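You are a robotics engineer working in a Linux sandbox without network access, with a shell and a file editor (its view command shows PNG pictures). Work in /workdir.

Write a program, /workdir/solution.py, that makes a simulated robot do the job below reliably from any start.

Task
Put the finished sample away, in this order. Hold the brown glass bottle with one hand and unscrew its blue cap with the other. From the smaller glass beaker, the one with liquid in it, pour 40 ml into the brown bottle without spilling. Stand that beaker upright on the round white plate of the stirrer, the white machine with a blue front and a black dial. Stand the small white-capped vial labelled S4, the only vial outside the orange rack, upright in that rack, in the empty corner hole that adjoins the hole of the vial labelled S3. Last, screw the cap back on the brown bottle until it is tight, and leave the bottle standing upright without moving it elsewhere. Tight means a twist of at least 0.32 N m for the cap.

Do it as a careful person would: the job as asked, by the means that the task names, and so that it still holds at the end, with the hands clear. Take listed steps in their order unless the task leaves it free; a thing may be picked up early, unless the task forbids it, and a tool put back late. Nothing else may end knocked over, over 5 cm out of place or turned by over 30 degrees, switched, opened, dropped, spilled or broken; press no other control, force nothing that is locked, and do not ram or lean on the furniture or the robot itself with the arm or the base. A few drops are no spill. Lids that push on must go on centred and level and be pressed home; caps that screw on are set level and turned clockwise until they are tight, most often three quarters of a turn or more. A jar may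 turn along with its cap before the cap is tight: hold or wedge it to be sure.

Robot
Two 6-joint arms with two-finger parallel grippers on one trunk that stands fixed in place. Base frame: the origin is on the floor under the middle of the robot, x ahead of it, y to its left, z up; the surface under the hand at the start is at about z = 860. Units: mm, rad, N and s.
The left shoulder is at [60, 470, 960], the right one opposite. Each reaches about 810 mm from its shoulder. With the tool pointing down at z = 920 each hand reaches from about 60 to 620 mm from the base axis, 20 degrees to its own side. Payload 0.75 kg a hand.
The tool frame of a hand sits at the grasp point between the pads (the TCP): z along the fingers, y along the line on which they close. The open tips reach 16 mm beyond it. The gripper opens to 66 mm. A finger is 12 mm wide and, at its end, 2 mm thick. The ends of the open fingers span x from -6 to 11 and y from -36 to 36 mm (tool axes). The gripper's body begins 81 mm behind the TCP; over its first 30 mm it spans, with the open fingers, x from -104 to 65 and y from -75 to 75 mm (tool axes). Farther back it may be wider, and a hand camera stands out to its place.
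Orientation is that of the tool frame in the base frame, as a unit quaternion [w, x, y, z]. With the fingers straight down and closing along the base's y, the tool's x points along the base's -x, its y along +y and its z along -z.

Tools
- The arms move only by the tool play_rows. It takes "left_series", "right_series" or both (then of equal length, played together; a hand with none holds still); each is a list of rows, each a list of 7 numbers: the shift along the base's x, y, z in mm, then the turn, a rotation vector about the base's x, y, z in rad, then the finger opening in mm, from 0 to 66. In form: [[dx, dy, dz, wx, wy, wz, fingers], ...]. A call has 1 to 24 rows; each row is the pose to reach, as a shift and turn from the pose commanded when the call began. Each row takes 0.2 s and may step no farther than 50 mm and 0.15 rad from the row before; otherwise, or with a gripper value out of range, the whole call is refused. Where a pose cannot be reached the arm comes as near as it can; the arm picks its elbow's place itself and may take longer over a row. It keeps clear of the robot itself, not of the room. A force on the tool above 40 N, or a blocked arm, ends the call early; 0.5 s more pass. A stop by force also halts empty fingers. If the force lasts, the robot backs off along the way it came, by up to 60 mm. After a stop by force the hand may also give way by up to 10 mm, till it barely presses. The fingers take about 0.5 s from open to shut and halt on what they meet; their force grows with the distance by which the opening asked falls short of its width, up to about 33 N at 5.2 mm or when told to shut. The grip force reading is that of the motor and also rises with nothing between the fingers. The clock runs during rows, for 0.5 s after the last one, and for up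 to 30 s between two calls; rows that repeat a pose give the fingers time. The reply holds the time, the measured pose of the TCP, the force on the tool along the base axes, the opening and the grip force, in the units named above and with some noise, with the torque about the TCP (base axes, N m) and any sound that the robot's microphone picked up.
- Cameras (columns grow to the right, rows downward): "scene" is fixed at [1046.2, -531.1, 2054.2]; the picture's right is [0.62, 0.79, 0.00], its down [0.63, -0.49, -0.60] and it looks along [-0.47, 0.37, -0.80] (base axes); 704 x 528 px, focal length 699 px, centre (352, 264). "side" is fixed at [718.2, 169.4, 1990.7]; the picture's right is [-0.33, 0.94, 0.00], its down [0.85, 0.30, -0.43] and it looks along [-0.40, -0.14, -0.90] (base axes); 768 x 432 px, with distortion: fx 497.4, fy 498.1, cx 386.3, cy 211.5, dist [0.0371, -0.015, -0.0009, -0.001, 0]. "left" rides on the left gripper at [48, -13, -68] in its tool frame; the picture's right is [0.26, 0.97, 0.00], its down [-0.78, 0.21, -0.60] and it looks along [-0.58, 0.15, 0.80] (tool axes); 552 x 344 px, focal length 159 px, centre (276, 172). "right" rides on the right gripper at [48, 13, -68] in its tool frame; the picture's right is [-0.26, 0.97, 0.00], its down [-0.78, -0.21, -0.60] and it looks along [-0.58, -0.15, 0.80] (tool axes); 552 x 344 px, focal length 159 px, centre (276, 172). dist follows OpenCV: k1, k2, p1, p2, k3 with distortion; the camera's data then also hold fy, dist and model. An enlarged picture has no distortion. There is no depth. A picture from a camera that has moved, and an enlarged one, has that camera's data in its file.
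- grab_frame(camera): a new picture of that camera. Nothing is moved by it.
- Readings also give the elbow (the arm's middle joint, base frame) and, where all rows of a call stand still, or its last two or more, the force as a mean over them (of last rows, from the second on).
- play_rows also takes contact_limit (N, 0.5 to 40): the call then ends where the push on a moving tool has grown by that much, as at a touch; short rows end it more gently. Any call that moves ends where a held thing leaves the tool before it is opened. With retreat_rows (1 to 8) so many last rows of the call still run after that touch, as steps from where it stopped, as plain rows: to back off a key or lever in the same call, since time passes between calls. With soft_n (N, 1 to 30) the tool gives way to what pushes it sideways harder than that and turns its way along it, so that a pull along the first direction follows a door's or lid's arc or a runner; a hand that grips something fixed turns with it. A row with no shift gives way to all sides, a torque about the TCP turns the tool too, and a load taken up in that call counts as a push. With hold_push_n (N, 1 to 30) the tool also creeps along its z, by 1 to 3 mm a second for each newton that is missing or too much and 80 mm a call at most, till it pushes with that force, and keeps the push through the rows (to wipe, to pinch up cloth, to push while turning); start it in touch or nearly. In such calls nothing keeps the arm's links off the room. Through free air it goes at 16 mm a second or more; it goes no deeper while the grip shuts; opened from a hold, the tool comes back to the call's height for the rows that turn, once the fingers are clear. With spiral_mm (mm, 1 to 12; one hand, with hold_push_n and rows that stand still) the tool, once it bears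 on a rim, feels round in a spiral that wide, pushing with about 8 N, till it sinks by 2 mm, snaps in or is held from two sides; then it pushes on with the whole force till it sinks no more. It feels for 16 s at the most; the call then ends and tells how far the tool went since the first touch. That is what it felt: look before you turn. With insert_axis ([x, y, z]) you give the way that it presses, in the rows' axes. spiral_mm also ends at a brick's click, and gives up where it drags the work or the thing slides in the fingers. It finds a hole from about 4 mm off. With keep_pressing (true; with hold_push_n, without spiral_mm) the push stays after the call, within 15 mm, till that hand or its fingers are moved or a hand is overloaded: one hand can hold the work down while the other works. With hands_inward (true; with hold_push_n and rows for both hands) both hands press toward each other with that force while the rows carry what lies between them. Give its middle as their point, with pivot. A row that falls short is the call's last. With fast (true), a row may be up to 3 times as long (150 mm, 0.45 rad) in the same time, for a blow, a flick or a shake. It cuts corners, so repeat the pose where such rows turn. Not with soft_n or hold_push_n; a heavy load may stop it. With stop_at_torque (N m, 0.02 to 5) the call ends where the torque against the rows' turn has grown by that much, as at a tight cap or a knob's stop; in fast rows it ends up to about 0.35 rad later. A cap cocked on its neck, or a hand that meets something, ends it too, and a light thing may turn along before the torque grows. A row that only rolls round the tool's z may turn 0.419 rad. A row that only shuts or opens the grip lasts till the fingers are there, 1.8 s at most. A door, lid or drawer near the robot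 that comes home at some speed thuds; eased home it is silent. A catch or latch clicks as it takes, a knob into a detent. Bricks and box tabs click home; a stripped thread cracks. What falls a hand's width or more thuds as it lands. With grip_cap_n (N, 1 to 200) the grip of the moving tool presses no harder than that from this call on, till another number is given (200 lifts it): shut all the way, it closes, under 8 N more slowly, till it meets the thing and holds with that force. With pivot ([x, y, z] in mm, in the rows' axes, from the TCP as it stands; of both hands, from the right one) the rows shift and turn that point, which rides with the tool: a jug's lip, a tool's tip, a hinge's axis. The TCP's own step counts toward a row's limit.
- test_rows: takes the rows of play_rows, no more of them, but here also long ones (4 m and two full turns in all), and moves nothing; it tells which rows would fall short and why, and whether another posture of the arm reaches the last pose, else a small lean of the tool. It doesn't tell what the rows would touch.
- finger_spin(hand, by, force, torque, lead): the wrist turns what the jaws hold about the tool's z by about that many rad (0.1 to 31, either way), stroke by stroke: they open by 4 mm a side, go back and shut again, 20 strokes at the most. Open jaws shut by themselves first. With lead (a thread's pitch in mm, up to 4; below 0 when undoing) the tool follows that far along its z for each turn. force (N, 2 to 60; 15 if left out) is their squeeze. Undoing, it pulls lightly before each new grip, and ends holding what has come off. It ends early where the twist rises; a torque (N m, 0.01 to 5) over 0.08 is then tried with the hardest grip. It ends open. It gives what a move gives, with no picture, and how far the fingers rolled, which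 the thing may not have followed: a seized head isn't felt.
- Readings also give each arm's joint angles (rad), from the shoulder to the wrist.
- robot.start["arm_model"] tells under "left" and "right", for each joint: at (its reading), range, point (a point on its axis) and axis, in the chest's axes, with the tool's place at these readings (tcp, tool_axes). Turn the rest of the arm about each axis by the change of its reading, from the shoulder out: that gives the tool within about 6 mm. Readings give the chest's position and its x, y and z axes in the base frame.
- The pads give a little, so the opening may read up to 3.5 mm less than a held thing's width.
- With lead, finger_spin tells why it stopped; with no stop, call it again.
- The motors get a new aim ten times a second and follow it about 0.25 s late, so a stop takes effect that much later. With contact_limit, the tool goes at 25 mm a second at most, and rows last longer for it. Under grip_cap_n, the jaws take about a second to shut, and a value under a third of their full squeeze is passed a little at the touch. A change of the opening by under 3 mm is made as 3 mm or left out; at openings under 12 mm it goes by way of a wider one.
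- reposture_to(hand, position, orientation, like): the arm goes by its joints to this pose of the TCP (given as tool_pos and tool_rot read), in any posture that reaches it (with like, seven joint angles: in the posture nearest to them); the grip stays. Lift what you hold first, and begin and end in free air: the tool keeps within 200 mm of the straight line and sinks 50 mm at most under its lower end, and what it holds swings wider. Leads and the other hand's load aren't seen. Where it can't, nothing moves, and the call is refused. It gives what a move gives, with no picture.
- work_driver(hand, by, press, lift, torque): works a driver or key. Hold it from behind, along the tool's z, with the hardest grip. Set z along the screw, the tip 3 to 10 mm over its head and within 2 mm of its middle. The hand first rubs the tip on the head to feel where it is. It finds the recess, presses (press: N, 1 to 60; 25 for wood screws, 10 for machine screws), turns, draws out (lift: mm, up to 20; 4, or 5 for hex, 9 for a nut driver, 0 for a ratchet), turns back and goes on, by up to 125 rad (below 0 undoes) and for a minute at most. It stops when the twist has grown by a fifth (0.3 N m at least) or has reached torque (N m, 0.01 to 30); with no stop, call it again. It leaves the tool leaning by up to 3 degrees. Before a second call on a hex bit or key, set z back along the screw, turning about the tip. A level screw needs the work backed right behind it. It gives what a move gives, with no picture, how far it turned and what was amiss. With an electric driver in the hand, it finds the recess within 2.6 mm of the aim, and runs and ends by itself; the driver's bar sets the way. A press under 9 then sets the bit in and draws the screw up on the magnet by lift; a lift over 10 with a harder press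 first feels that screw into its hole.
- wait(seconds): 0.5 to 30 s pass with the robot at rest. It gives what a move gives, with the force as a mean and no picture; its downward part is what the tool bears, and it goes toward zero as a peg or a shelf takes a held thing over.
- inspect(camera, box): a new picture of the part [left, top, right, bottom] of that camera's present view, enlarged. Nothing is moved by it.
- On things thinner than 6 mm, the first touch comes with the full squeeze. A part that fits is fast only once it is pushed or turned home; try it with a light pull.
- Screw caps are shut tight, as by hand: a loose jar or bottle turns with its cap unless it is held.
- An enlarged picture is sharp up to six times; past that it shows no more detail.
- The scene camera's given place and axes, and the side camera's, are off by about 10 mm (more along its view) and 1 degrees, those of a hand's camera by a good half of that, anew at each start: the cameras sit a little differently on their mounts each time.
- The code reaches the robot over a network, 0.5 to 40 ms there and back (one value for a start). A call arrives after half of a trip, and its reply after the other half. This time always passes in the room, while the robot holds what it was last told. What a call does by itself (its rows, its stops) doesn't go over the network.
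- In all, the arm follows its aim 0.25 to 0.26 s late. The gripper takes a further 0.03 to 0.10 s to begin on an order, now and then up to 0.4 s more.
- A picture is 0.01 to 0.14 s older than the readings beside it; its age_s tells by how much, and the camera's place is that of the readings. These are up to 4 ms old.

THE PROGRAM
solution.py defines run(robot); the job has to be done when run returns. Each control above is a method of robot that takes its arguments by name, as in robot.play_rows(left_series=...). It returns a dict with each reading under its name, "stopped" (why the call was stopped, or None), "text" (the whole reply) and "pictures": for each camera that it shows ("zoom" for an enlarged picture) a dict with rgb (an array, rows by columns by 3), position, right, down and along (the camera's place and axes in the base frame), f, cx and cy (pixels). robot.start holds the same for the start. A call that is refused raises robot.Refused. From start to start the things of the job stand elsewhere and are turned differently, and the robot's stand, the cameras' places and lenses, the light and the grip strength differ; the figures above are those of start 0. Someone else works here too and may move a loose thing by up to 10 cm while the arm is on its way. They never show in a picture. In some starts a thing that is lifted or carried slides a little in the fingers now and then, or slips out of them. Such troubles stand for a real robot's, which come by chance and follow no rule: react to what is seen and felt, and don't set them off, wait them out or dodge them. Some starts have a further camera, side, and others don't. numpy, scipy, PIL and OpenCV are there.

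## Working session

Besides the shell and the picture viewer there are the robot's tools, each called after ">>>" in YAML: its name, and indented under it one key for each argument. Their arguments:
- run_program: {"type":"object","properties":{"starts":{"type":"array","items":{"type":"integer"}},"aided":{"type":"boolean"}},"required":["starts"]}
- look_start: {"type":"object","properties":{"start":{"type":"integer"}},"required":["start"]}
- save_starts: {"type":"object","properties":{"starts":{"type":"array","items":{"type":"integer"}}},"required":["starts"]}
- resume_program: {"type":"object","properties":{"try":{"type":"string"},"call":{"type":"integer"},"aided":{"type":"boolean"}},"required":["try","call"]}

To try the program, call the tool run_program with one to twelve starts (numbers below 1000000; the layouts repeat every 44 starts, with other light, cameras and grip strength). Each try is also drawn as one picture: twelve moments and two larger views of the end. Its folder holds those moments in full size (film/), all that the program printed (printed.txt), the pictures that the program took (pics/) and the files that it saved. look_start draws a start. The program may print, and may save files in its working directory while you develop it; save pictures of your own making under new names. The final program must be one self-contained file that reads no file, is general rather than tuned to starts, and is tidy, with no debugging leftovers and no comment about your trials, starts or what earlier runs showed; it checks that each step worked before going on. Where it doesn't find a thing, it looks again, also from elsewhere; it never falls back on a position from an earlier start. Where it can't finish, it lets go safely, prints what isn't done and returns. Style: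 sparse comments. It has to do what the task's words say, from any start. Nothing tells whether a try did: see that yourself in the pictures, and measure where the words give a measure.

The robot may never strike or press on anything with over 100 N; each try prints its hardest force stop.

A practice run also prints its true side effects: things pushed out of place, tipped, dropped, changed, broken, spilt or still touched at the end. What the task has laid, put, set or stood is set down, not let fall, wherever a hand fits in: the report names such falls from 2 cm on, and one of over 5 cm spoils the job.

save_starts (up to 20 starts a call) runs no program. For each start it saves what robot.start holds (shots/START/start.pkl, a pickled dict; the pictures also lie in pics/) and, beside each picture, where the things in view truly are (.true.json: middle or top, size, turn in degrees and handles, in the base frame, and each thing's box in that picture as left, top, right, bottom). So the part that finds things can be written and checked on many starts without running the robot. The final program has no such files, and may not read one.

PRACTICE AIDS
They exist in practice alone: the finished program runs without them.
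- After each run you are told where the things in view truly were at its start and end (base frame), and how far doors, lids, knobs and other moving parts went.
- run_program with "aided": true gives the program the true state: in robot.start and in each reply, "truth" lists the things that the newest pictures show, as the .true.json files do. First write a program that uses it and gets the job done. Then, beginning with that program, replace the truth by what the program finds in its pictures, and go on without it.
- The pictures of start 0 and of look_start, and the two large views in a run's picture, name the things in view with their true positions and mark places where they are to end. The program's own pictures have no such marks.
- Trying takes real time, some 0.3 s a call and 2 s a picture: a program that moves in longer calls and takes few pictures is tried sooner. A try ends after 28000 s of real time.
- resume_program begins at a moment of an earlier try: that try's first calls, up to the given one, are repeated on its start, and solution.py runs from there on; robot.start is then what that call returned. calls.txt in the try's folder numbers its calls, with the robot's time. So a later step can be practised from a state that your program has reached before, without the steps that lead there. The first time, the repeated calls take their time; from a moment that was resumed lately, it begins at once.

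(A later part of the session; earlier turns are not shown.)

```bash
cd /workdir; ls; wc -l src/*; cat exp/s1.py; cat tools/build.sh
```

```text
__pycache__
dev
exp
pics
runs
shots
solution.py
src
start0
tools
v
  382 src/a_core.py
  214 src/b_survey.py
  178 src/c_fit.py
  276 src/d_things.py
  210 src/e_hand.py
  140 src/f_job.py
  310 src/g_bottle.py
  178 src/h_beaker.py
   92 src/i_vial.py
   26 src/z_run.py
 2006 total
def run(robot):
    r=G['r']=Log(robot); G['keep']=True
    k0,(job,caps,pouring,racking)=restore(r,'031_start119/s5')
    job.large_beaker=LargeBeaker()
    job.look_at(job.right,job.cap); caps.hold(); caps.pick_cap()
    hand,axes=caps.turner,rot_z(np.mean(caps.ends)); H=caps.holder
    caps.mark(Bottle.from_below(H.look(caps.axis(125),35),caps.axis(0)))
    hand.go(*hand.carrying(axes,caps.axis(154)))
    for k,(dx,dy) in enumerate([(0,0),(2,0),(0,2),(-2,0),(0,-2),(3,3),(-3,3),(-3,-3),(3,-3),(0,0)]):
        foot=caps.centre(axes)+[dx,dy,0]
        left=hand.ease(axes,at(foot,112))
        z=hand.carried()[1][2]-BENCH; off=caps.sight_cap(z)[0]-caps.axis(z)
        print(k,(dx,dy),'z %.1f'%z,'seen',off[:2],'true',np.array(r.truth['cap']['centre'])-r.truth['lab bottle']['centre'],flush=True)
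        if left>16:
            p0=hand.pose()[1]; t0=r.last['t']
            s=hand.play([hand.q+hand.lag]*3,hold_push_n=4,spiral_mm=4,insert_axis=[0,0,-1])
            z=hand.carried()[1][2]-BENCH; print('   ',s,extra(hand.reply),'%.0fs'%(r.last['t']-t0),hand.pose()[1]-p0,*ft(hand),'hw',H.width,H.push.any())
            off=caps.sight_cap(z)[0]-caps.axis(z)
            print('    z %.1f'%z,off[:2],r.truth['cap']['centre'],r.truth['cap']['tilt'],r.truth['lab bottle']['centre'],r.truth['lab bottle']['tilt'],flush=True)
            caps.clasp(50)
        for _ in range(2): hand.line(*hand.carrying(axes,caps.axis(148)),speed=25)
        caps.mark(Bottle.from_below(H.look(caps.axis(125),35),caps.axis(0)))
#!/bin/bash
# build.sh [exp]: with an experiment file -> dev build; without -> final build
cd /workdir
cat src/[a-y]_*.py dev/harness.py > dev/prog.py
if [ -n "$1" ]; then cat dev/prog.py dev/inst.py exp/$1.py > solution.py; else cat src/[a-z]_*.py > solution.py; fi
python3 -m py_compile solution.py
```

```bash
cd /workdir; cat src/a_core.py src/e_hand.py
```

```text
"""Put the finished sample away: open the bottle, pour, stow beaker and vial, close the bottle.

Units are mm, rad, N and ml. The arms are first calibrated against the bench top.
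"""
import copy

import cv2
import numpy as np
from scipy.ndimage import map_coordinates
from scipy.optimize import least_squares, minimize
from scipy.spatial import cKDTree
from scipy.spatial.transform import Rotation

BENCH = 860.0
UP = np.array([0.0, 0.0, 1.0])
OPEN = 66.0


class Failed(Exception):
    """A step could not be done."""


def turn(vector):
    return Rotation.from_rotvec(vector).as_matrix()


def turn_of(matrix):
    return Rotation.from_matrix(matrix).as_rotvec()


def rot_y(a):
    c, s = np.cos(a), np.sin(a)
    return np.array([[c, 0, s], [0, 1, 0], [-s, 0, c]])


def rot_z(a):
    c, s = np.cos(a), np.sin(a)
    return np.array([[c, -s, 0], [s, c, 0], [0, 0, 1]])


def facing(heading, pitch, roll=0.0):
    """Tool axes for fingers that point along heading, pitch below level."""
    return rot_z(heading) @ rot_y(np.pi / 2 + pitch) @ rot_z(roll)


def norm(v):
    return float(np.linalg.norm(v))


def unit(v):
    return np.asarray(v, float) / norm(v)


def wrap(a):
    return (a + np.pi) % (2 * np.pi) - np.pi


def bearing(v):
    return float(np.arctan2(v[1], v[0]))


def level(a):
    return np.array([np.cos(a), np.sin(a), 0.0])


def at(xy, height):
    return np.array([xy[0], xy[1], BENCH + height])


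def apart(a, b):
    return norm(np.subtract(a[:2], b[:2]))


class View:
    """A picture with its pinhole camera."""

    def __init__(self, picture):
        self.rgb = picture['rgb']
        self.f = picture['f']
        self.centre = np.array([picture['cx'], picture['cy']], float)
        self.p = np.array(picture['position'], float)
        u, _, v = np.linalg.svd(np.array([picture[k] for k in ('right', 'down', 'along')], float).T)
        self.R = u @ v
        self.signals = {}

    def signal(self, make):
        if make not in self.signals:
            self.signals[make] = make(self.rgb)
        return self.signals[make]

    def placed(self, R, p):
        view = copy.copy(self)
        view.R, view.p = R, p
        return view

    def shifted(self, x):
        return self.placed(turn(x[3:]) @ self.R, self.p + x[:3])

    def depth(self, points):
        return (np.asarray(points, float) - self.p) @ self.R[:, 2]

    def project(self, points):
        d = (np.asarray(points, float) - self.p) @ self.R
        return self.centre + self.f * d[..., :2] / np.maximum(d[..., 2:], 1e-3)

    def ray(self, uv):
        d = (np.asarray(uv, float) - self.centre) / self.f
        return np.concatenate([d, np.ones(d.shape[:-1] + (1,))], -1) @ self.R.T

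    def hit(self, uv, height=0.0):
        d = self.ray(uv)
        return self.p + d * ((BENCH + height - self.p[2]) / d[..., 2:])

    def inside(self, uv, margin=0):
        h, w = self.rgb.shape[:2]
        return (uv[..., 0] > margin) & (uv[..., 0] < w - margin) & (uv[..., 1] > margin) & (uv[..., 1] < h - margin)

    def sample(self, image, uv):
        uv = (uv - 0.5).astype(np.float32)
        return cv2.remap(image, uv[..., 0], uv[..., 1], cv2.INTER_LINEAR, borderMode=cv2.BORDER_REPLICATE)


class Arm:
    """One arm: kinematics, calibration and moves that allow for the joints' friction."""

    UPPER, UPPER_LEAN, FORE, HAND = 305.85, 0.196, 300.0, 199.8
    JOINTS = [0, 1, 3, 4, 5, 6]
    PLAY = np.array([0.0025, 0.018, 0.008, 0.002, 0.003, 0.002])
    STIFFNESS = 1000 * np.array([100.0, 265.0, 227.0, 20.0, 37.0, 12.0])
    LEAST_BEND = 0.42
    other = None

    def __init__(self, robot, side):
        self.robot, self.side = robot, side
        start = robot.start
        model = start['arm_model'][side]
        self.base = np.add(start['chest position'], model['point'][1])
        self.sign = np.array([1.0] * 6 if side == 'right' else [-1.0, 1, 1, -1, 1, -1])
        self.limits = np.array(model['range'])[self.JOINTS].T
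        self.error = np.zeros(15)
        self.camera_error, self.camera_spread = np.zeros(6), np.array([5, 5, 6, 0.008, 0.008, 0.008])
        self.grip = OPEN
        self.read(start)
        self.aim, self.push = self.q, np.zeros(6)
        R, p = self.forward(self.q)
        camera = View(start['pictures'][side])
        self.mount = R.T @ camera.R, R.T @ (camera.p - p)
        self.frame = camera.rgb.shape[1::-1], camera.f, camera.centre

    def chain(self, q):
        waist = rot_z(q[0])
        elbow = self.base + (waist @ rot_y(q[1] + self.UPPER_LEAN))[:, 2] * self.UPPER
        fore = waist @ rot_y(q[1] + q[2])
        wrist = elbow + fore[:, 2] * self.FORE
        rolled = fore @ rot_z(q[3])
        R = rolled @ rot_y(q[4]) @ rot_z(q[5])
        axes = np.array([UP, waist[:, 1], waist[:, 1], fore[:, 2], rolled[:, 1], R[:, 2]])
        return R, wrist + R[:, 2] * self.HAND, axes, np.array([self.base, self.base, elbow, wrist, wrist, wrist])

    def forward(self, q):
        return self.chain(q)[:2]

    def jacobian(self, q):
        _, p, axes, points = self.chain(q)
        return np.vstack([np.cross(axes, p - points).T, axes.T])

    def levers(self, q):
        """How far upper arm, forearm and hand stand out from the shoulder's plumb line, each up to 1."""
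        R, _, axes, _ = self.chain(q)
        out = np.cross(R[:, 2], -UP)
        return np.sin(q[1] + self.UPPER_LEAN), np.sin(q[1] + q[2]), axes @ out

    def sag(self, q):
        upper, fore, hand = self.levers(q)
        return 1e-3 * np.array([0, 18 * upper + 13 * fore + 5 * hand[1], 4 * fore + 2 * hand[2], 0, 5 * hand[4], 0])

    def offsets(self, q, error=None):
        e = self.error if error is None else error
        upper, fore, hand = self.levers(q)
        return e[:6] + [0, e[12] * (upper + 0.7 * fore), e[13] * fore, e[14] * hand[3], e[14] * hand[4], 0]

    def pose(self, q=None, error=None):
        """True axes and place of the tool at these joint readings."""
        q = self.q if q is None else q
        return self.forward(q + self.offsets(q, error))

    def eye(self, q=None, error=None):
        e = self.error if error is None else error
        R, p = self.pose(q, e)
        return R @ turn(e[9:12]) @ self.mount[0], p + R @ (self.mount[1] + e[6:9])

    def balls(self, q):
        """Balls (x, y, z, radius) that roughly cover the arm."""
        R, p, _, joints = self.chain(q)
        nodes = np.c_[[self.base - 100 * UP, self.base, joints[2], joints[3], p - 130 * R[:, 2], p - 90 * R[:, 2], p],
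                      [60, 50, 40, 40, 40, 75, 20]]
        return np.vstack([np.linspace(a, b, n) for a, b, n in zip(nodes, nodes[1:], (2, 7, 7, 2, 1, 4))])

    def hides(self, eye, points, q=None):
        """Which points the arm hides from an eye."""
        balls = self.balls(self.q if q is None else q)
        rays = np.reshape(points, (-1, 3)) - eye
        length = np.linalg.norm(rays, axis=1, keepdims=True)
        along = rays / length @ (balls[:, :3] - eye).T
        return np.any((((balls[:, :3] - eye) ** 2).sum(1) - along ** 2 < balls[:, 3] ** 2) & (along < length), axis=1)

    def stretch(self, q):
        return norm(self.chain(q)[3][3] - self.base)

    def solve(self, R, p, near=None):
        """Joint readings that truly put the tool at this pose, or None."""
        w = p - R[:, 2] * self.HAND - self.base
        out = np.hypot(w[0], w[1])
        c = (w @ w - self.UPPER ** 2 - self.FORE ** 2) / (2 * self.UPPER * self.FORE)
        if not -1 < c < np.cos(self.LEAST_BEND - self.UPPER_LEAN):
            return None
        bend = np.arccos(c)
        lean = np.arctan2(out, w[2]) - np.arctan2(self.FORE * np.sin(bend), self.UPPER + self.FORE * np.cos(bend))
        M = (rot_z(bearing(w)) @ rot_y(lean + bend)).T @ R
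        found = []
        for s in (1, -1):
            q = np.array([bearing(w), lean - self.UPPER_LEAN, bend + self.UPPER_LEAN, np.arctan2(s * M[1, 2], s * M[0, 2]),
                          s * np.arccos(np.clip(M[2, 2], -1, 1)), np.arctan2(s * M[2, 1], -s * M[2, 0])])
            q -= self.offsets(q - self.offsets(q))
            if np.all(q > self.limits[0] + 0.03) and np.all(q < self.limits[1] - 0.03):
                found.append(q)
        return min(found, key=lambda q: abs(q[3]) if near is None else np.abs(q - near).sum(), default=None)

    def read(self, reply):
        self.reply = reply
        self.width = reply[self.side + '_grip_width']
        q = np.array(reply[self.side + '_joint angles'])[self.JOINTS] * self.sign
        _, p, axes, points = self.chain(q)
        at_elbow = np.zeros((3, 6))
        at_elbow[:, :2] = np.cross(axes[:2], points[2] - self.base).T
        A = np.vstack([self.jacobian(q)[:3] / 0.15, at_elbow / 0.15, np.eye(6) / 6e-4])
        b = np.r_[(reply[self.side + '_tool_pos'] - p) / 0.15, (reply[self.side + '_elbow'] - points[2]) / 0.15, np.zeros(6)]
        self.q = q + np.linalg.lstsq(A, b, rcond=None)[0]

    def call(self, tool, **arguments):
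        reply = getattr(self.robot, tool)(**arguments)
        for arm in (self, self.other):
            arm.read(reply)
        return reply

    @property
    def lag(self):
        """How far the motors' aim leads the joints: what friction can explain, and any push asked for."""
        return self.push + np.clip(self.aim - self.push - self.q, -self.PLAY, self.PLAY)

    def play(self, aims, grip=None, **options):
        """Send motor aims (joint space) as rows; gives why it stopped, or None."""
        self.grip = self.grip if grip is None else float(np.clip(grip, 0, OPEN))
        while len(aims):
            last = self.q + self.lag
            R0, p0 = Ra, pa = self.forward(last - self.sag(last))
            rows = []
            while len(aims) and len(rows) < 24:
                share = 1.0
                while True:
                    aim = last + share * (aims[0] - last)
                    R, p = self.forward(aim - self.sag(aim))
                    if norm(p - pa) < 48 and norm(turn_of(R @ Ra.T)) < 0.145:
                        break
                    share *= 0.7
                aims = aims[1:] if share == 1 else aims
                last, Ra, pa = aim, R, p
                rows.append([float(v) for v in (*(p - p0), *turn_of(R @ R0.T), self.grip)])
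            stop = self.call('play_rows', **{self.side + '_series': rows}, **options)['stopped']
            self.aim = last
            if stop:
                for arm in (self, self.other):
                    arm.aim, arm.push = arm.q + arm.sag(arm.q), np.zeros(6)
                return stop
        return None

    def give(self):
        """How far the tool yields upward, in mm for each newton."""
        return float(self.jacobian(self.q)[2] ** 2 @ (1 / self.STIFFNESS))

    def press(self, force):
        """Keep bearing down with this force on what the tool rests on."""
        push = -force * self.jacobian(self.q)[2] / self.STIFFNESS
        if not self.play([self.q + self.lag + s * (push - self.push) for s in (0.3, 0.6, 0.85, 1)]):
            self.push = push

    def follow(self, path, rest=0, **options):
        """Pass through joint readings, one a row, leading each joint by its friction."""
        aims, lag, last = [], self.lag, self.q
        for q in path:
            lag = np.clip(lag + 6 * (q - last), -self.PLAY, self.PLAY)
            aims.append(q + lag)
            last = q
        return self.play(aims + aims[-1:] * rest, **options)

    @staticmethod
    def eased(rows):
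        """Shares of a way that takes this many rows at full speed, with a soft start and stop."""
        n = int(np.ceil(rows)) + (3 if rows > 1 else 1)
        k = np.arange(n)
        speed = np.minimum(1, np.minimum((k + 1) / 2.5, (n - k - 0.5) / 3))
        return np.cumsum(speed) / speed.sum()

    def swing(self, goal, speed=180.0, **options):
        """Go to joint readings by the joints."""
        poses = [self.forward(self.q + s * (goal - self.q)) for s in np.linspace(0, 1, 9)]
        way = max(max(norm(b[1] - a[1]), 300 * norm(turn_of(b[0] @ a[0].T))) for a, b in zip(poses, poses[1:])) * 8
        way = max(way, 150 * np.abs(goal - self.q).max())
        return self.follow([self.q + s * (goal - self.q) for s in self.eased(way / (0.2 * speed))], **options)

    def trace(self, poses, q=None):
        """Joint readings along true poses, or None where one is out of reach."""
        path = []
        for R, p in poses:
            q = self.solve(R, p, q)
            if q is None:
                return None
            path.append(q)
        return path

    def line(self, R, p, speed=100.0, **options):
        """Go straight to a true pose."""
        R0, p0 = self.pose()
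        w = turn_of(R @ R0.T)
        way = max(norm(p - p0), 200 * norm(w))
        path = self.trace([(turn(s * w) @ R0, p0 + s * (p - p0)) for s in self.eased(way / (0.2 * speed))], self.q)
        if path is None or np.abs(np.diff([self.q] + path, axis=0)).max() > 0.5:
            goal = self.solve(R, p, self.q)
            if goal is None:
                raise Failed(f'the {self.side} hand does not reach {np.round(p)}')
            return self.swing(goal, speed, **options)
        return self.follow(path, **options)

    def nudge(self, R, p, slack, tilt, point):
        """Bring a point of the tool to its place at this pose. Shoulder and elbow stick, so they move only if they must."""
        Rn, pn = self.pose()
        J = self.jacobian(self.q + self.offsets(self.q))
        J[:3] += np.cross(J[3:].T, Rn @ point).T
        scale = np.r_[slack, [tilt] * 3]
        A, b = J / scale[:, None], np.r_[p + R @ point - pn - Rn @ point, turn_of(R @ Rn.T)] / scale
        for free in ([0, 3, 4, 5], [0, 2, 3, 4, 5], [0, 1, 3, 4, 5], list(range(6))):
            step = np.zeros(6)
            step[free] = np.linalg.solve(A[:, free].T @ A[:, free] + 100 * np.eye(len(free)), A[:, free].T @ b)
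            if norm(b - A @ step) < 0.8:
                break
        lag = np.where(np.abs(step) > 4e-4, np.sign(step) * self.PLAY, self.lag)
        lag[1:3] = np.where(step[1:3] == 0, 0.3 * self.lag[1:3], lag[1:3])
        first, last = self.q + 0.3 * self.lag + 0.7 * lag, self.q + step + lag
        return self.play([first + s * (last - first) for s in (0, 0.3, 0.55, 0.75, 0.9, 1, 1)])

    def settle(self, R, p, across=0.7, height=2.0, tilt=0.02, point=np.zeros(3), tries=6):
        """Correct the rest error of a point of the tool."""
        for _ in range(tries):
            Rn, pn = self.pose()
            miss = p + R @ point - pn - Rn @ point
            if norm(miss[:2]) < across and abs(miss[2]) < height and norm(turn_of(R @ Rn.T)) < tilt:
                return True
            self.nudge(R, p, [across / 3, across / 3, height], tilt, point)
        return False

    def fingers(self, width, rest=1, **options):
        return self.play([self.q + self.lag] * (1 + rest), grip=width, **options)

    def look(self, target=None, radius=None):
        """A picture from the hand, enlarged round a target if one is given."""
        (w, h), f, centre = self.frame
        R, p = self.eye()
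        box = [0, 0, w, h] if target is None else box_round((target - p) @ R, radius, f, centre, w, h)
        view = View(self.robot.inspect(camera=self.side, box=box)['pictures']['zoom']).placed(R, p)
        view.q = self.q.copy()
        return view


def box_round(d, radius, f, centre, w, h):
    """Part of a w by h picture that shows a ball at d (camera axes)."""
    if d[2] < 20:
        return [0, 0, w, h]
    uv = centre + f * d[:2] / d[2]
    half_h = float(np.clip(radius * f * norm(d) / d[2] ** 2, h / 12, h / 2))
    half = np.array([half_h * w / h, half_h])
    uv = np.clip(uv, half, [w, h] - half)
    return [int(round(v)) for v in (*(uv - half), *(uv + half))]


class Slipped(Failed):
    """What a hand held has left it."""


def block(xs, ys, zs, step=14):
    grid = np.stack(np.meshgrid(*[np.linspace(a, b, 2 + int(abs(b - a) / step)) for a, b in (xs, ys, zs)]), -1).reshape(-1, 3)
    return grid[np.any((grid == grid.min(0)) | (grid == grid.max(0)), axis=1)]


class Hand(Arm):
    """An arm with its shape, what it holds, and moves that keep clear of the things around."""

    BODY = np.vstack([block((31, 65), (-30, 30), (-85, -51)), block((-104, -25), (-22, 22), (-125, -81)),
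                      block((-22, 22), (-75, 75), (-111, -81)), block((-30, 30), (-30, 30), (-215, -111), 25)])
    FINGER = np.array([(x, y, 16 - d) for d in (0, 7, 14, 22, 30, 40, 52, 65, 80)
                       for x in np.linspace(-1 - 0.36 * min(d, 60), 8.5 + 0.33 * min(d, 65), 3)
                       for y in (0.1 * d, 3 + 0.42 * min(d, 55))])

    def __init__(self, robot, side, things):
        super().__init__(robot, side)
        self.things = things
        self.load = self.seat = self.first_seat = self.load_width = self.home = None

    def cloud(self, q, width=None):
        """Points on hand, forearm and load."""
        R, p, _, joints = self.chain(q + self.offsets(q))
        finger = self.FINGER + [0, (self.width if width is None else width) / 2, 0]
        points = [self.BODY, finger, finger * [1, -1, 1]]
        if self.load:
            radius, height = self.load.outline[-1]
            points.append(self.seat[1] + np.vstack([ring(radius, 0, 12), ring(radius, height, 12)]) @ self.seat[0].T)
        fore = np.linspace(joints[2], joints[3], 8)[:, None] + 32 * np.vstack([np.eye(3), -np.eye(3)])
        return np.vstack([p + np.vstack(points) @ R.T, fore.reshape(-1, 3)])

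    def beside(self, q, width):
        """This hand for planning, with the other one at these joint readings."""
        hand = copy.copy(self)
        hand.other = copy.copy(self.other)
        hand.other.q, hand.other.width = q, width
        return hand

    def room(self, path, skip=(), width=None):
        """Least distance to the bench, the things on it and the other hand along joint readings."""
        points = np.vstack([self.cloud(q, width) for q in path])
        gaps = [thing.gap(points) for thing in self.things if thing.place is not None and thing is not self.load and thing not in skip]
        other = cKDTree(self.other.cloud(self.other.q)).query(points, distance_upper_bound=60)[0].min()
        return min(*gaps, other - 5, points[:, 2].min() - BENCH + 8, 50)

    def cost(self, poses, skip=(), width=None):
        """What lack of room and of reach at these poses counts for."""
        path = self.trace(poses)
        room = 0 if path is None else self.room(path, skip, width)
        if room < 3:
            return np.inf
        return 0.1 * max(0, 20 - room) + 0.2 * max(0, 10 - room) + 0.04 * max(0, max(map(self.stretch, path)) - 570)

    def cheapest(self, options, skip=(), width=None):
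        """Of (cost, poses, ...) the cheapest, with its whole cost."""
        found, least = None, np.inf
        for option in sorted(options, key=lambda option: option[0]):
            if option[0] >= least:
                break
            cost = option[0] + self.cost(option[1], skip, width)
            if cost < least:
                found, least = option, cost
        if found is None:
            raise Failed(f'the {self.side} hand has no room or reach')
        return least, *found[1:]

    def best(self, options, skip=(), width=None):
        return self.cheapest(options, skip, width)[1:]

    def play(self, aims, grip=None, **options):
        stop = super().play(aims, grip, **options)
        if self.load and self.grip == 0 and (self.width < self.load_width - 8 or 'left the' in (stop or '')):
            thing, self.load = self.load, None
            thing.place = at(self.pose()[1], 0)
            raise Slipped(f'the {thing.name} slipped from the {self.side} hand')
        return stop

    def raised(self, q, lift, stretch=575):
        """Joint readings with the tool higher, drawn back as far as its reach needs."""
        R, p = self.pose(q)
        for back in np.arange(0, 200, 10):
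            higher = self.solve(R, p + lift * UP - back * level(q[0]), q)
            if higher is not None and self.stretch(higher) < max(stretch, self.stretch(q) + 2):
                return higher
        return q

    def rise(self, height=200):
        """Go up, at first as straight as the arm can."""
        for most, stretch, speed in ((32, 596, 60), (np.inf, 575, 120)):
            lift = min(most, BENCH + height - self.pose()[1][2])
            if lift > 8:
                self.reach(*self.pose(self.raised(self.q, lift, stretch)), speed)

    def travel(self, goal, speed=180.0):
        """Go to joint readings, over whatever is in the way."""
        if goal is None or self.room([goal]) < -3:
            raise Failed(f'the {self.side} hand has no room or reach')
        for _ in range(3):
            wanted = min(30, self.room([self.q]) - 2, self.room([goal]) - 2)
            routes = []
            for first, last in ((0, 0), (60, 0), (0, 60), (60, 60), (130, 60), (60, 130), (130, 130), (200, 200)):
                stops = [self.raised(q, lift) for q, lift in ((self.q, first), (goal, last)) if lift] + [goal]
                path = np.vstack([np.linspace(a, b, 3 + int(12 * np.abs(b - a).max())) for a, b in zip([self.q] + stops, stops)])
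                routes.append((self.room(path), stops))
                if routes[-1][0] >= wanted:
                    break
            room, stops = max(routes, key=lambda route: route[0])
            if room < min(wanted, 8):
                raise Failed(f'the {self.side} hand finds no free way')
            if not any(self.swing(q, speed, rest=int(q is goal)) for q in stops) and np.abs(self.q - goal).max() < 0.1:
                return
        raise Failed(f'the {self.side} arm is held up')

    def go(self, R, p, speed=180.0):
        self.travel(self.solve(R, p), speed)

    def reach(self, R, p, speed=60.0):
        """A straight move that has to arrive."""
        for _ in range(2):
            if not self.line(R, p, speed) and norm(self.pose()[1] - p) < 12:
                return
        raise Failed(f'the {self.side} hand is held up')

    def along(self, poses, **options):
        """Pass through true poses, one a row."""
        path = self.trace(poses, self.q)
        if path is None:
            raise Failed(f'the {self.side} hand does not reach so far')
        return self.follow(path, **options)

    def shut(self, name, least, most):
        self.fingers(0, rest=2)
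        if not least < self.width < most:
            width = self.width
            self.fingers(OPEN)
            raise Failed(f'the fingers shut to {width:.0f} mm on the {name}')

    def take(self, thing, heading, height, foot=None):
        """Note how an upright thing sits in the shut fingers, which hold it at this height."""
        foot = thing.place if foot is None else foot
        R, p = self.pose()
        up = unit(R.T @ UP * [1, 0, 1])
        middle = R.T @ (foot + height * UP - p) * [1, 0, 1]
        ahead = R.T @ level(heading)
        ahead = unit(ahead - up * (ahead @ up))
        self.load, self.load_width, self.home = thing, self.width, (heading, foot)
        self.seat = self.first_seat = np.column_stack([ahead, np.cross(up, ahead), up]), middle - height * up

    def carried(self):
        """Axes and foot of the load."""
        R, p = self.pose()
        return R @ self.seat[0], p + R @ self.seat[1]

    def carrying(self, axes, foot):
        """The tool's pose that gives the load these axes and this foot."""
        R = axes @ self.seat[0].T
        return R, foot - R @ self.seat[1]

    def review(self, limit=np.inf):
        """Measure how the load sits now; gives how far it has slid since it was taken, which may not pass the limit."""
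        view, (R, p) = self.look(), self.pose()
        self.seat = self.load.follow(view.placed(R.T @ view.R, R.T @ (view.p - p)), *self.seat)
        axes, foot = (now - first for now, first in zip(self.seat, self.first_seat))
        slid = max(norm(foot), norm(foot + self.load.outline[-1][1] * axes[:, 2]))
        if slid > limit:
            raise Failed(f'the {self.load.name} has slid in the fingers')
        return slid

    def hover(self, axes, foot, across, height=2.5, tries=6):
        """Bring the load to rest with these axes at this foot."""
        return self.settle(*self.carrying(axes, foot), across, height, point=self.seat[1], tries=tries)

    def ease(self, axes, foot):
        """Lower the load in steps, till it is at this foot or held up; gives the way that is left."""
        start = height = self.carried()[1][2]
        stuck, strain = 0.0, np.zeros(6)
        for _ in range(30):
            if height < foot[2] + 1.5:
                break
            self.nudge(*self.carrying(axes, np.r_[foot[:2], height - 3]), [0.25, 0.25, 1.0], 0.03, self.seat[1])
            moved = height - self.carried()[1][2]
            height -= moved
            stuck, strain = (0.0, 0.0) if moved > 2 else (stuck + 3 - moved, strain + self.aim - self.q - self.lag)
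            if stuck > (2.5 + 2 * self.give()) * (1 if height < start - 2 else 2):
                self.play([self.q + self.lag - s * strain for s in (0.5, 1)])
                self.aim = self.q
                break
        return height - foot[2]

    def put(self, heading, foot):
        """Set the load down and open the fingers."""
        axes = rot_z(heading)
        self.review()
        self.reach(*self.carrying(axes, foot + 12 * UP))
        self.hover(axes, foot + 10 * UP, across=2.0, height=3.0, tries=3)
        self.ease(axes, foot - 15 * UP)
        self.let_go()

    def let_go(self, opening=OPEN):
        if self.load:
            self.load.place, self.load = self.carried()[1], None
        if self.push.any():
            self.press(0)
        self.play([self.q + 0.3 * self.lag])
        self.fingers(opening, rest=2)
```

```bash
cd /workdir; cat src/f_job.py src/g_bottle.py
```

```text
class Job:
    """The bench, the two hands and the ways of finding things that all steps share."""

    def __init__(self, robot):
        self.robot = robot
        self.things = Bottle(), Cap(), Beaker(), Vial(), Rack(), Plate(), LargeBeaker()
        self.bottle, self.cap, self.beaker, self.vial, self.rack, self.plate, self.large_beaker = self.things
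        self.left, self.right = self.hands = Hand(robot, 'left', self.things), Hand(robot, 'right', self.things)
        self.left.other, self.right.other = self.right, self.left
        self.bench = Bench(robot, self.hands)

    def pictures(self, hand, stops):
        views = []
        for q in stops:
            if q is not None and hand.room([q]) > 25:
                hand.travel(q, speed=220)
                views.append(hand.look())
        return views

    def rest(self, hand):
        """Lift a hand and draw it back to its own side."""
        hand.rise()
        heading = -0.15 * np.sign(hand.base[1])
        hand.go(facing(heading, 1.2), at(hand.base + 260 * level(heading), 290), speed=220)

    def survey(self):
        for hand in self.hands:
            hand.travel(self.bench.parking(hand), speed=220)
        self.bench.draw()
        taken = []
        for hand in (self.right, self.left):
            views = self.pictures(hand, self.bench.tour(hand))
            self.rest(hand)
            if not self.bench.calibrate(hand, views):
                raise Failed(f'the {hand.side} arm could not be calibrated')
            taken += [(hand, view) for view in views]
        views = [view.placed(*hand.eye(view.q)) for hand, view in taken] + [self.bench.overview]
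        plane = Plane((240, -600), (880, 420))
        self.large_beaker.search(plane, views)
        for thing, hand in ((self.rack, self.left), (self.plate, self.right), (self.bottle, self.right),
                            (self.beaker, self.right), (self.vial, self.left)):
            if not thing.search(plane, views, self.others(thing)):
                self.search(hand, thing)
                self.rest(hand)

    def others(self, thing):
        return [other for other in self.things if other is not thing and other.place is not None]

    def search(self, hand, thing):
        """Look for a thing from above: round its last place, then all over the bench."""
        hand.rise()
        if thing.place is not None:
            toward = bearing(thing.place - hand.base)
            spots = [at(thing.place - back * level(toward + swerve), 240) for back, swerve in ((170, -0.6), (90, 0), (170, 0.6))]
            views = self.pictures(hand, [hand.solve(facing(bearing(thing.place - p), 1.1), p) for p in spots])
            views.append(self.bench.zoom(thing.middle(), 170))
            if thing.search(Plane(thing.place[:2] - 200, thing.place[:2] + 200), views, self.others(thing)):
                return
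        views = self.pictures(hand, self.bench.tour(hand))
        self.rest(hand)
        if not thing.search(Plane((240, -600), (880, 420)), views + [self.bench.mosaic()], self.others(thing)):
            raise Failed(f'the {thing.name} is not to be found')

    @staticmethod
    def viewpoint(hand, thing, height=200):
        """A pose from which a hand looks down at a thing from before it."""
        toward = bearing(thing.place - hand.base)
        options = [(back / 100, [(facing(toward, 0.9), at(thing.place - back * level(toward), height))]) for back in range(70, 300, 20)]
        return hand.best(options)[0][0]

    def inspect(self, hand, thing, plan):
        """Measure a thing from the viewpoints of a plan; if it is not there, find it and plan anew."""
        for _ in range(3):
            viewpoints, *rest = plan()
            views = []
            for R, p in viewpoints:
                hand.go(R, p)
                views.append(hand.look(thing.middle(), thing.size()))
                if not thing.confirm(views[-1]):
                    break
            else:
                return views, *rest
            self.search(hand, thing)
        raise Failed(f'the {thing.name} does not show clearly')

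    def look_at(self, hand, thing):
        self.inspect(hand, thing, lambda: ([self.viewpoint(hand, thing)],))

    def verify(self, hand, thing, foot, within):
        """Make sure that a thing stands at this foot; if it is not seen there, look for it on the bench."""
        height = foot[2] - BENCH
        thing.place = at(thing.place, height)

        def seen(look):
            return thing.confirm(look(thing.middle(), thing.size() + 20), height) and apart(thing.place, foot) < within

        there = seen(hand.look)
        if not there:
            hand.rise()
            hand.go(*self.viewpoint(hand, thing, height + 150))
            there = seen(hand.look)
        self.rest(hand)
        if not there and not seen(self.bench.zoom):
            self.search(hand, thing)
            raise Failed(f'the {thing.name} is not in its place')

    def set_aside(self, hand):
        """Stand the load where it was taken from the bench, or else on a free spot near the front."""
        thing, (heading, home) = hand.load, hand.home
        spots = [(0.0, heading, home)] if home[2] < BENCH + 10 else []
        for x in self.rack.place[0] - np.array([230, 200, 170]):
            for y in np.sign(hand.base[1]) * np.arange(160, 560, 30):
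                spot = at((x, y), 0)
                nearest = min(other.gap(spot[None]) for other in self.others(thing))
                way = apart(spot, self.beaker.place - 110 * level(bearing(self.beaker.place - hand.base)))
                cost = 3 + max(0, 130 - nearest) / 20 + max(0, 120 - way) / 20 + apart(spot, home) / 500
                spots.append((cost, heading + bearing(spot - hand.base) - bearing(home - hand.base), spot))
        poses, heading, spot = hand.best([(cost, [hand.carrying(rot_z(a), p + h * UP) for h in (50, 10)], a, p) for cost, a, p in spots])
        hand.go(*poses[0], speed=140)
        hand.put(heading, spot)
        hand.rise(110)

    def withdraw(self):
        """Set down what is carried, let go and draw both hands back; tells whether that went well."""
        clear = True
        for hand in sorted(self.hands, key=lambda hand: hand.push.any()):
            try:
                if hand.load:
                    hand.rise(hand.pose()[1][2] - BENCH + 32)
                    self.set_aside(hand)
                elif hand.grip == 0 and hand.width > 10:
                    hand.let_go(hand.width + 11)
                self.rest(hand)
                hand.fingers(OPEN, rest=0)
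            except (Failed, self.robot.Refused) as trouble:
                print(f'While withdrawing: {trouble}.')
                clear = False
        return clear


class CapWork:
    """One hand holds the bottle by its shoulder, the other works the cap."""

    HOLD, GRIP, HOVER, LOOSELY = 102.0, 143.0, 144.0, 56.0

    def __init__(self, job):
        self.job, self.bottle, self.cap = job, job.bottle, job.cap
        self.holder = self.turner = self.pitch = self.ends = self.offset = None
        self.screwed = 0.0

    def strokes(self, hand):
        """The steepest pitch of a hand that allows long strokes, and the headings at their ends."""
        top = at(self.bottle.place, self.GRIP)
        toward = bearing(top - hand.base)
        for pitch in np.pi / 2 - np.array([0.0, 0.2, 0.35, 0.5, 0.62, 0.75]):
            longest, run = [], []
            for heading in toward + (np.arange(-2.9, 2.95, 0.1) if pitch > 1.5 else np.arange(-1.0, 1.05, 0.05)):
                q = hand.solve(facing(heading, pitch), top)
                free = q is not None and hand.stretch(q) < 580 and hand.room([q], [self.bottle], self.LOOSELY) > 2
                run = run + [heading] if free else []
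                longest = max(longest, run, key=len)
            if longest and longest[-1] - longest[0] > 1.05:
                middle, half = (longest[0] + longest[-1]) / 2, min((longest[-1] - longest[0]) / 2, 1.35)
                q = hand.solve(facing(middle, pitch), top + 32 * UP)
                if q is not None and hand.stretch(q) < 586:
                    return pitch, (middle - half, middle + half)
        raise Failed('the cap is out of reach')

    def picks(self, hand, pitch):
        """Ways for a hand to take the cap from the bench, with their costs."""
        place = self.cap.place
        for swerve in np.arange(-2.8, 2.9, 0.2) if pitch > 1.5 else np.arange(-0.8, 0.9, 0.2):
            heading = bearing(place - hand.base) + swerve
            yield abs(swerve) / 2, [(facing(heading, pitch), at(place, h)) for h in (75, 45, 22)], heading

    def plan(self, holder):
        """Cost, first pose, and the other hand's strokes of the best way for this hand to reach round the bottle."""
        place, ways = self.bottle.place, []
        for swerve in np.arange(-0.9, 0.95, 0.15):
            for pitch in (0.0, 0.15, 0.3, 0.4):
                R = facing(bearing(place - holder.base) + swerve, pitch)
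                poses = [(R, at(place, self.HOLD + 3) - s * R[:, 2]) for s in (75, 50, 25, 4)]
                ways.append((0.7 * abs(swerve) + 2 * pitch + holder.cost(poses, [self.bottle], OPEN), poses))
        best = np.inf, None, None
        for cost, poses in sorted(ways, key=lambda way: way[0])[:20]:
            if cost >= best[0]:
                break
            try:
                turner = holder.other.beside(holder.solve(*poses[-1]), 57)
                pitch, ends = self.strokes(turner)
                if self.cap.place is not None:
                    turner.best(self.picks(turner, pitch), [self.cap], OPEN)
            except Failed:
                continue
            cost += 3 * (np.pi / 2 - pitch) + 0.7 * (2.7 - ends[1] + ends[0])
            if cost < best[0]:
                best = cost, poses[0], (pitch, ends)
        return best

    def plan_hold(self):
        _, pose, strokes = self.plan(self.holder)
        if pose is None:
            raise Failed('the hands cannot both reach the bottle')
        return [self.job.viewpoint(self.holder, self.bottle), pose], pose[0], *strokes

    def hold(self):
        for hand in self.job.hands:
            self.job.rest(hand)
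        hand = self.holder = min(self.job.hands, key=lambda hand: self.plan(hand)[0])
        self.turner = hand.other
        hand.fingers(OPEN, rest=0)
        _, R, self.pitch, self.ends = self.job.inspect(hand, self.bottle, self.plan_hold)
        p = self.bottle.place + self.HOLD * UP - 4 * R[:, 2]
        hand.settle(R, p + 3 * UP - 66 * R[:, 2], across=2.0, tries=3)
        hand.reach(R, p + 3 * UP, speed=45)
        hand.settle(R, p, across=1.0, height=1.5, tries=4)
        self.mark(self.bottle.place)
        self.clasp(57)

    def clasp(self, least):
        """Have the holding hand low on the bottle's shoulder, which the opening tells, and bearing down."""
        hand, axis = self.holder, self.axis(0)
        for _ in range(4):
            if hand.grip == 0 and hand.width <= least:
                R, p = hand.pose()
                p -= (60 - hand.width) / 1.3 * UP
                hand.let_go()
                hand.settle(R, p, across=1.0, height=1.5, tries=4)
            if hand.grip:
                hand.play([hand.q - 0.4 * hand.PLAY * np.sign(hand.jacobian(hand.q)[2])] * 2)
                hand.shut(self.bottle.name, 44, 65)
                self.mark(axis)
            if hand.width > least:
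                return None if hand.push.any() else hand.press(12)
        raise Failed('the hand gets no hold on the bottle')

    def mark(self, place):
        self.offset = place - self.holder.pose()[1]

    def axis(self, height):
        """A point on the bottle's axis, which goes along with the holding hand."""
        return at(self.holder.pose()[1] + self.offset, height)

    def release(self):
        hand = self.holder
        self.bottle.place = self.axis(0)
        hand.let_go()
        R, p = hand.pose()
        hand.reach(R, p - 70 * R[:, 2] + 8 * UP)
        self.job.rest(hand)

    def stroke(self, by, **options):
        """Turn the hand about the cap's axis, anticlockwise from above, as far as it reaches."""
        hand = self.turner
        R, p = hand.pose()
        axis = R @ facing(0, self.pitch)[2]
        rows = int(np.ceil(abs(by) / (0.13 if self.pitch > 1.5 else 0.07)))
        poses = [(turn(s * by * axis) @ R, p) for s in np.arange(1, rows + 1) / rows]
        while poses and hand.solve(*poses[-1]) is None:
            poses.pop()
        return hand.along(poses, **options)

    def heading(self):
        """Where in its stroke the turning hand is."""
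        middle = np.mean(self.ends)
        return middle + wrap(bearing(self.turner.pose()[0][:, 1]) - np.pi / 2 - middle)

    def regain(self, heading):
        """Open the turning hand and bring it round the cap to this heading."""
        hand = self.turner
        if hand.grip != self.LOOSELY:
            hand.let_go(self.LOOSELY)
        for slack in (0.1, 0.2, 0.3):
            if abs(heading - self.heading()) < slack:
                return
            self.stroke(heading - self.heading())
        raise Failed('the hand does not get round the cap')

    def grip(self, heading):
        """Take the cap anew at this heading."""
        self.regain(heading)
        self.turner.settle(facing(heading, self.pitch), self.axis(self.GRIP), across=0.9, height=1.5, tries=4)
        self.turner.shut(self.cap.name, 42, 49)
        self.clasp(53)

    def come_down(self):
        """Put the turning hand's open fingers round the cap on the bottle."""
        hand, R = self.turner, facing(np.mean(self.ends), self.pitch)
        hand.fingers(self.LOOSELY, rest=0)
        hand.go(R, self.axis(self.GRIP + 32))
        if not self.bottle.confirm(hand.look(self.bottle.middle(), self.bottle.size())):
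            raise Failed('the cap does not show from above')
        self.mark(self.bottle.place)
        hand.settle(R, self.axis(self.GRIP + 22), across=1.5, height=4, tries=3)
        hand.reach(R, self.axis(self.GRIP), speed=35)

    def span(self):
        """How far the turning hand is above the holding one."""
        return self.turner.pose()[1][2] - self.holder.pose()[1][2]

    def comes_off(self, span):
        """Pull lightly on the cap, which was gripped at this span; tells whether it follows."""
        hand = self.turner
        R, p = hand.pose()
        pull = 9 + 5 * hand.give()
        if self.span() < span + 8:
            hand.line(R, p + pull * UP, speed=25, rest=1)
        if self.span() > span + 8 and hand.width > 42:
            return True
        hand.line(R, hand.pose()[1] - 0.6 * pull * UP, speed=25)
        return False

    def unscrew(self):
        """Turn the cap till it follows a light pull, lift it off and stand it aside."""
        hand, turned = self.turner, 0.0
        while turned < 18:
            self.grip(self.ends[0])
            start, span = self.heading(), self.span()
            self.stroke(self.ends[1] - start)
            turned += max(self.heading() - start, 0.5)
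            if (turned > 7.3 or self.span() > span + 5) and self.comes_off(span):
                break
        else:
            raise Failed('the cap does not come off')
        self.bottle.wear_cap(False)
        middle, heading = np.mean(self.ends), self.heading()
        hand.take(self.cap, heading, 15, hand.pose()[1] - (self.GRIP - Cap.LOOSE) * UP)
        hand.reach(*hand.carrying(rot_z(heading), self.axis(self.HOVER + 2)), speed=35)
        self.stroke(middle - heading)
        hand.home = middle, self.axis(Cap.LOOSE)
        self.job.set_aside(hand)

    def capped(self):
        """See that the bottle stands, and whether it wears its cap."""
        self.job.look_at(self.job.right, self.bottle)
        if self.bottle.capped:
            self.cap.place = None
        elif self.cap.place is None:
            self.job.search(self.job.right, self.cap)
        return self.bottle.capped

    def open(self):
        if self.bottle.capped:
            self.hold()
            self.come_down()
            self.unscrew()
            self.job.rest(self.turner)
            self.release()
        if self.capped():
            raise Failed('the cap is still on the bottle')

    def plan_pick(self):
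        poses, heading = self.turner.best(self.picks(self.turner, self.pitch), [self.cap], OPEN)
        return poses[:1], heading

    def pick_cap(self):
        hand = self.turner
        hand.fingers(OPEN, rest=0)
        _, heading = self.job.inspect(hand, self.cap, self.plan_pick)
        R, p = facing(heading, self.pitch), self.cap.place + 22 * UP
        hand.reach(R, p, speed=40)
        hand.settle(R, p, across=1.0, height=1.3)
        hand.shut(self.cap.name, 42, 49)
        self.cap.confirm(hand.look(self.cap.middle(), 35))
        hand.take(self.cap, heading, 15)
        hand.reach(R, p + 40 * UP)
        hand.review(10)

    def sight_cap(self, height):
        """Foot and tilt of the cap, whose foot is at this height, as the holding hand sees it."""
        view = self.holder.look(self.axis(138), 45)
        foot, tilt = Cap.from_below(view, self.axis(height))
        return brought_to(height, view, foot, 23.5), tilt

    def centre(self, axes):
        """Bring the cap over the neck as the holding hand's camera sees them; gives its foot."""
        hand, foot = self.turner, self.axis(self.HOVER)
        hand.review(12)
        for _ in range(5):
            hand.hover(axes, foot, across=0.6)
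            miss = self.axis(0) - at(self.sight_cap(hand.carried()[1][2] - BENCH)[0], 0)
            foot = at(hand.carried()[1] + miss, self.HOVER)
            if norm(miss) < 0.8:
                break
        return foot

    def refit(self):
        """Set the cap level on the neck."""
        hand, axes = self.turner, rot_z(np.mean(self.ends))
        self.pick_cap()
        self.mark(Bottle.from_below(self.holder.look(self.axis(125), 35), self.axis(0)))
        hand.go(*hand.carrying(axes, self.axis(self.HOVER + 10)))
        for shift in (0, 1.6, -1.6, 3.0, -3.0):
            foot = self.centre(axes) + shift * level(bearing(self.holder.pose()[0][:, 2]))
            if hand.ease(axes, at(foot, Cap.LOOSE - 8)) < 16:
                self.mark(hand.carried()[1])
                hand.let_go(self.LOOSELY)
                self.cap.place, self.screwed = None, 0.0
                return self.bottle.wear_cap(True)
            hand.reach(*hand.carrying(axes, foot + 4 * UP), speed=25)
        raise Failed('the cap does not go over the neck')

    def twist(self):
        """The torque on the cap, from the part of the reading that the last joint gives."""
        hand = self.turner
        return abs(hand.pose()[0][:, 2] @ hand.reply[hand.side + '_ft_torque']) / np.sin(self.pitch)

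    def firm(self):
        """Turn on in small steps; tells whether the twist gets well past what tight and the joint's friction come to."""
        twists = []
        self.clasp(50)
        while len(twists) < 12 and self.heading() > self.ends[0] - 0.1:
            self.stroke(-0.06)
            twists.append(self.twist())
            if self.turner.width > 42 and (twists[-1] > 0.75 or sum(twist > 0.6 for twist in twists) > 3):
                return True
        return False

    def tighten(self):
        limit = self.screwed + 14
        while self.screwed < limit:
            self.grip(self.ends[1])
            start = self.heading()
            tight = self.stroke(self.ends[0] - start, stop_at_torque=0.3) and self.firm()
            self.screwed += max(start - self.heading(), 0.7)
            if tight:
                return
        raise Failed('the cap does not get tight')

    def close(self):
        job = self.job
        if not self.capped():
            job.look_at(min(job.hands, key=lambda hand: apart(hand.base, self.cap.place)), self.cap)
        self.hold()
        if self.bottle.capped:
            self.come_down()
        else:
            self.refit()
        self.tighten()
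        self.regain(np.mean(self.ends))
        if self.screwed < 3.5 or self.sight_cap(Cap.SEATED)[1] > 0.12:
            self.unscrew()
            raise Failed('the cap sat askew')
        job.rest(self.turner)
        self.release()
        if not self.capped():
            raise Failed('the cap is not on the bottle')
        job.rest(job.right)
```

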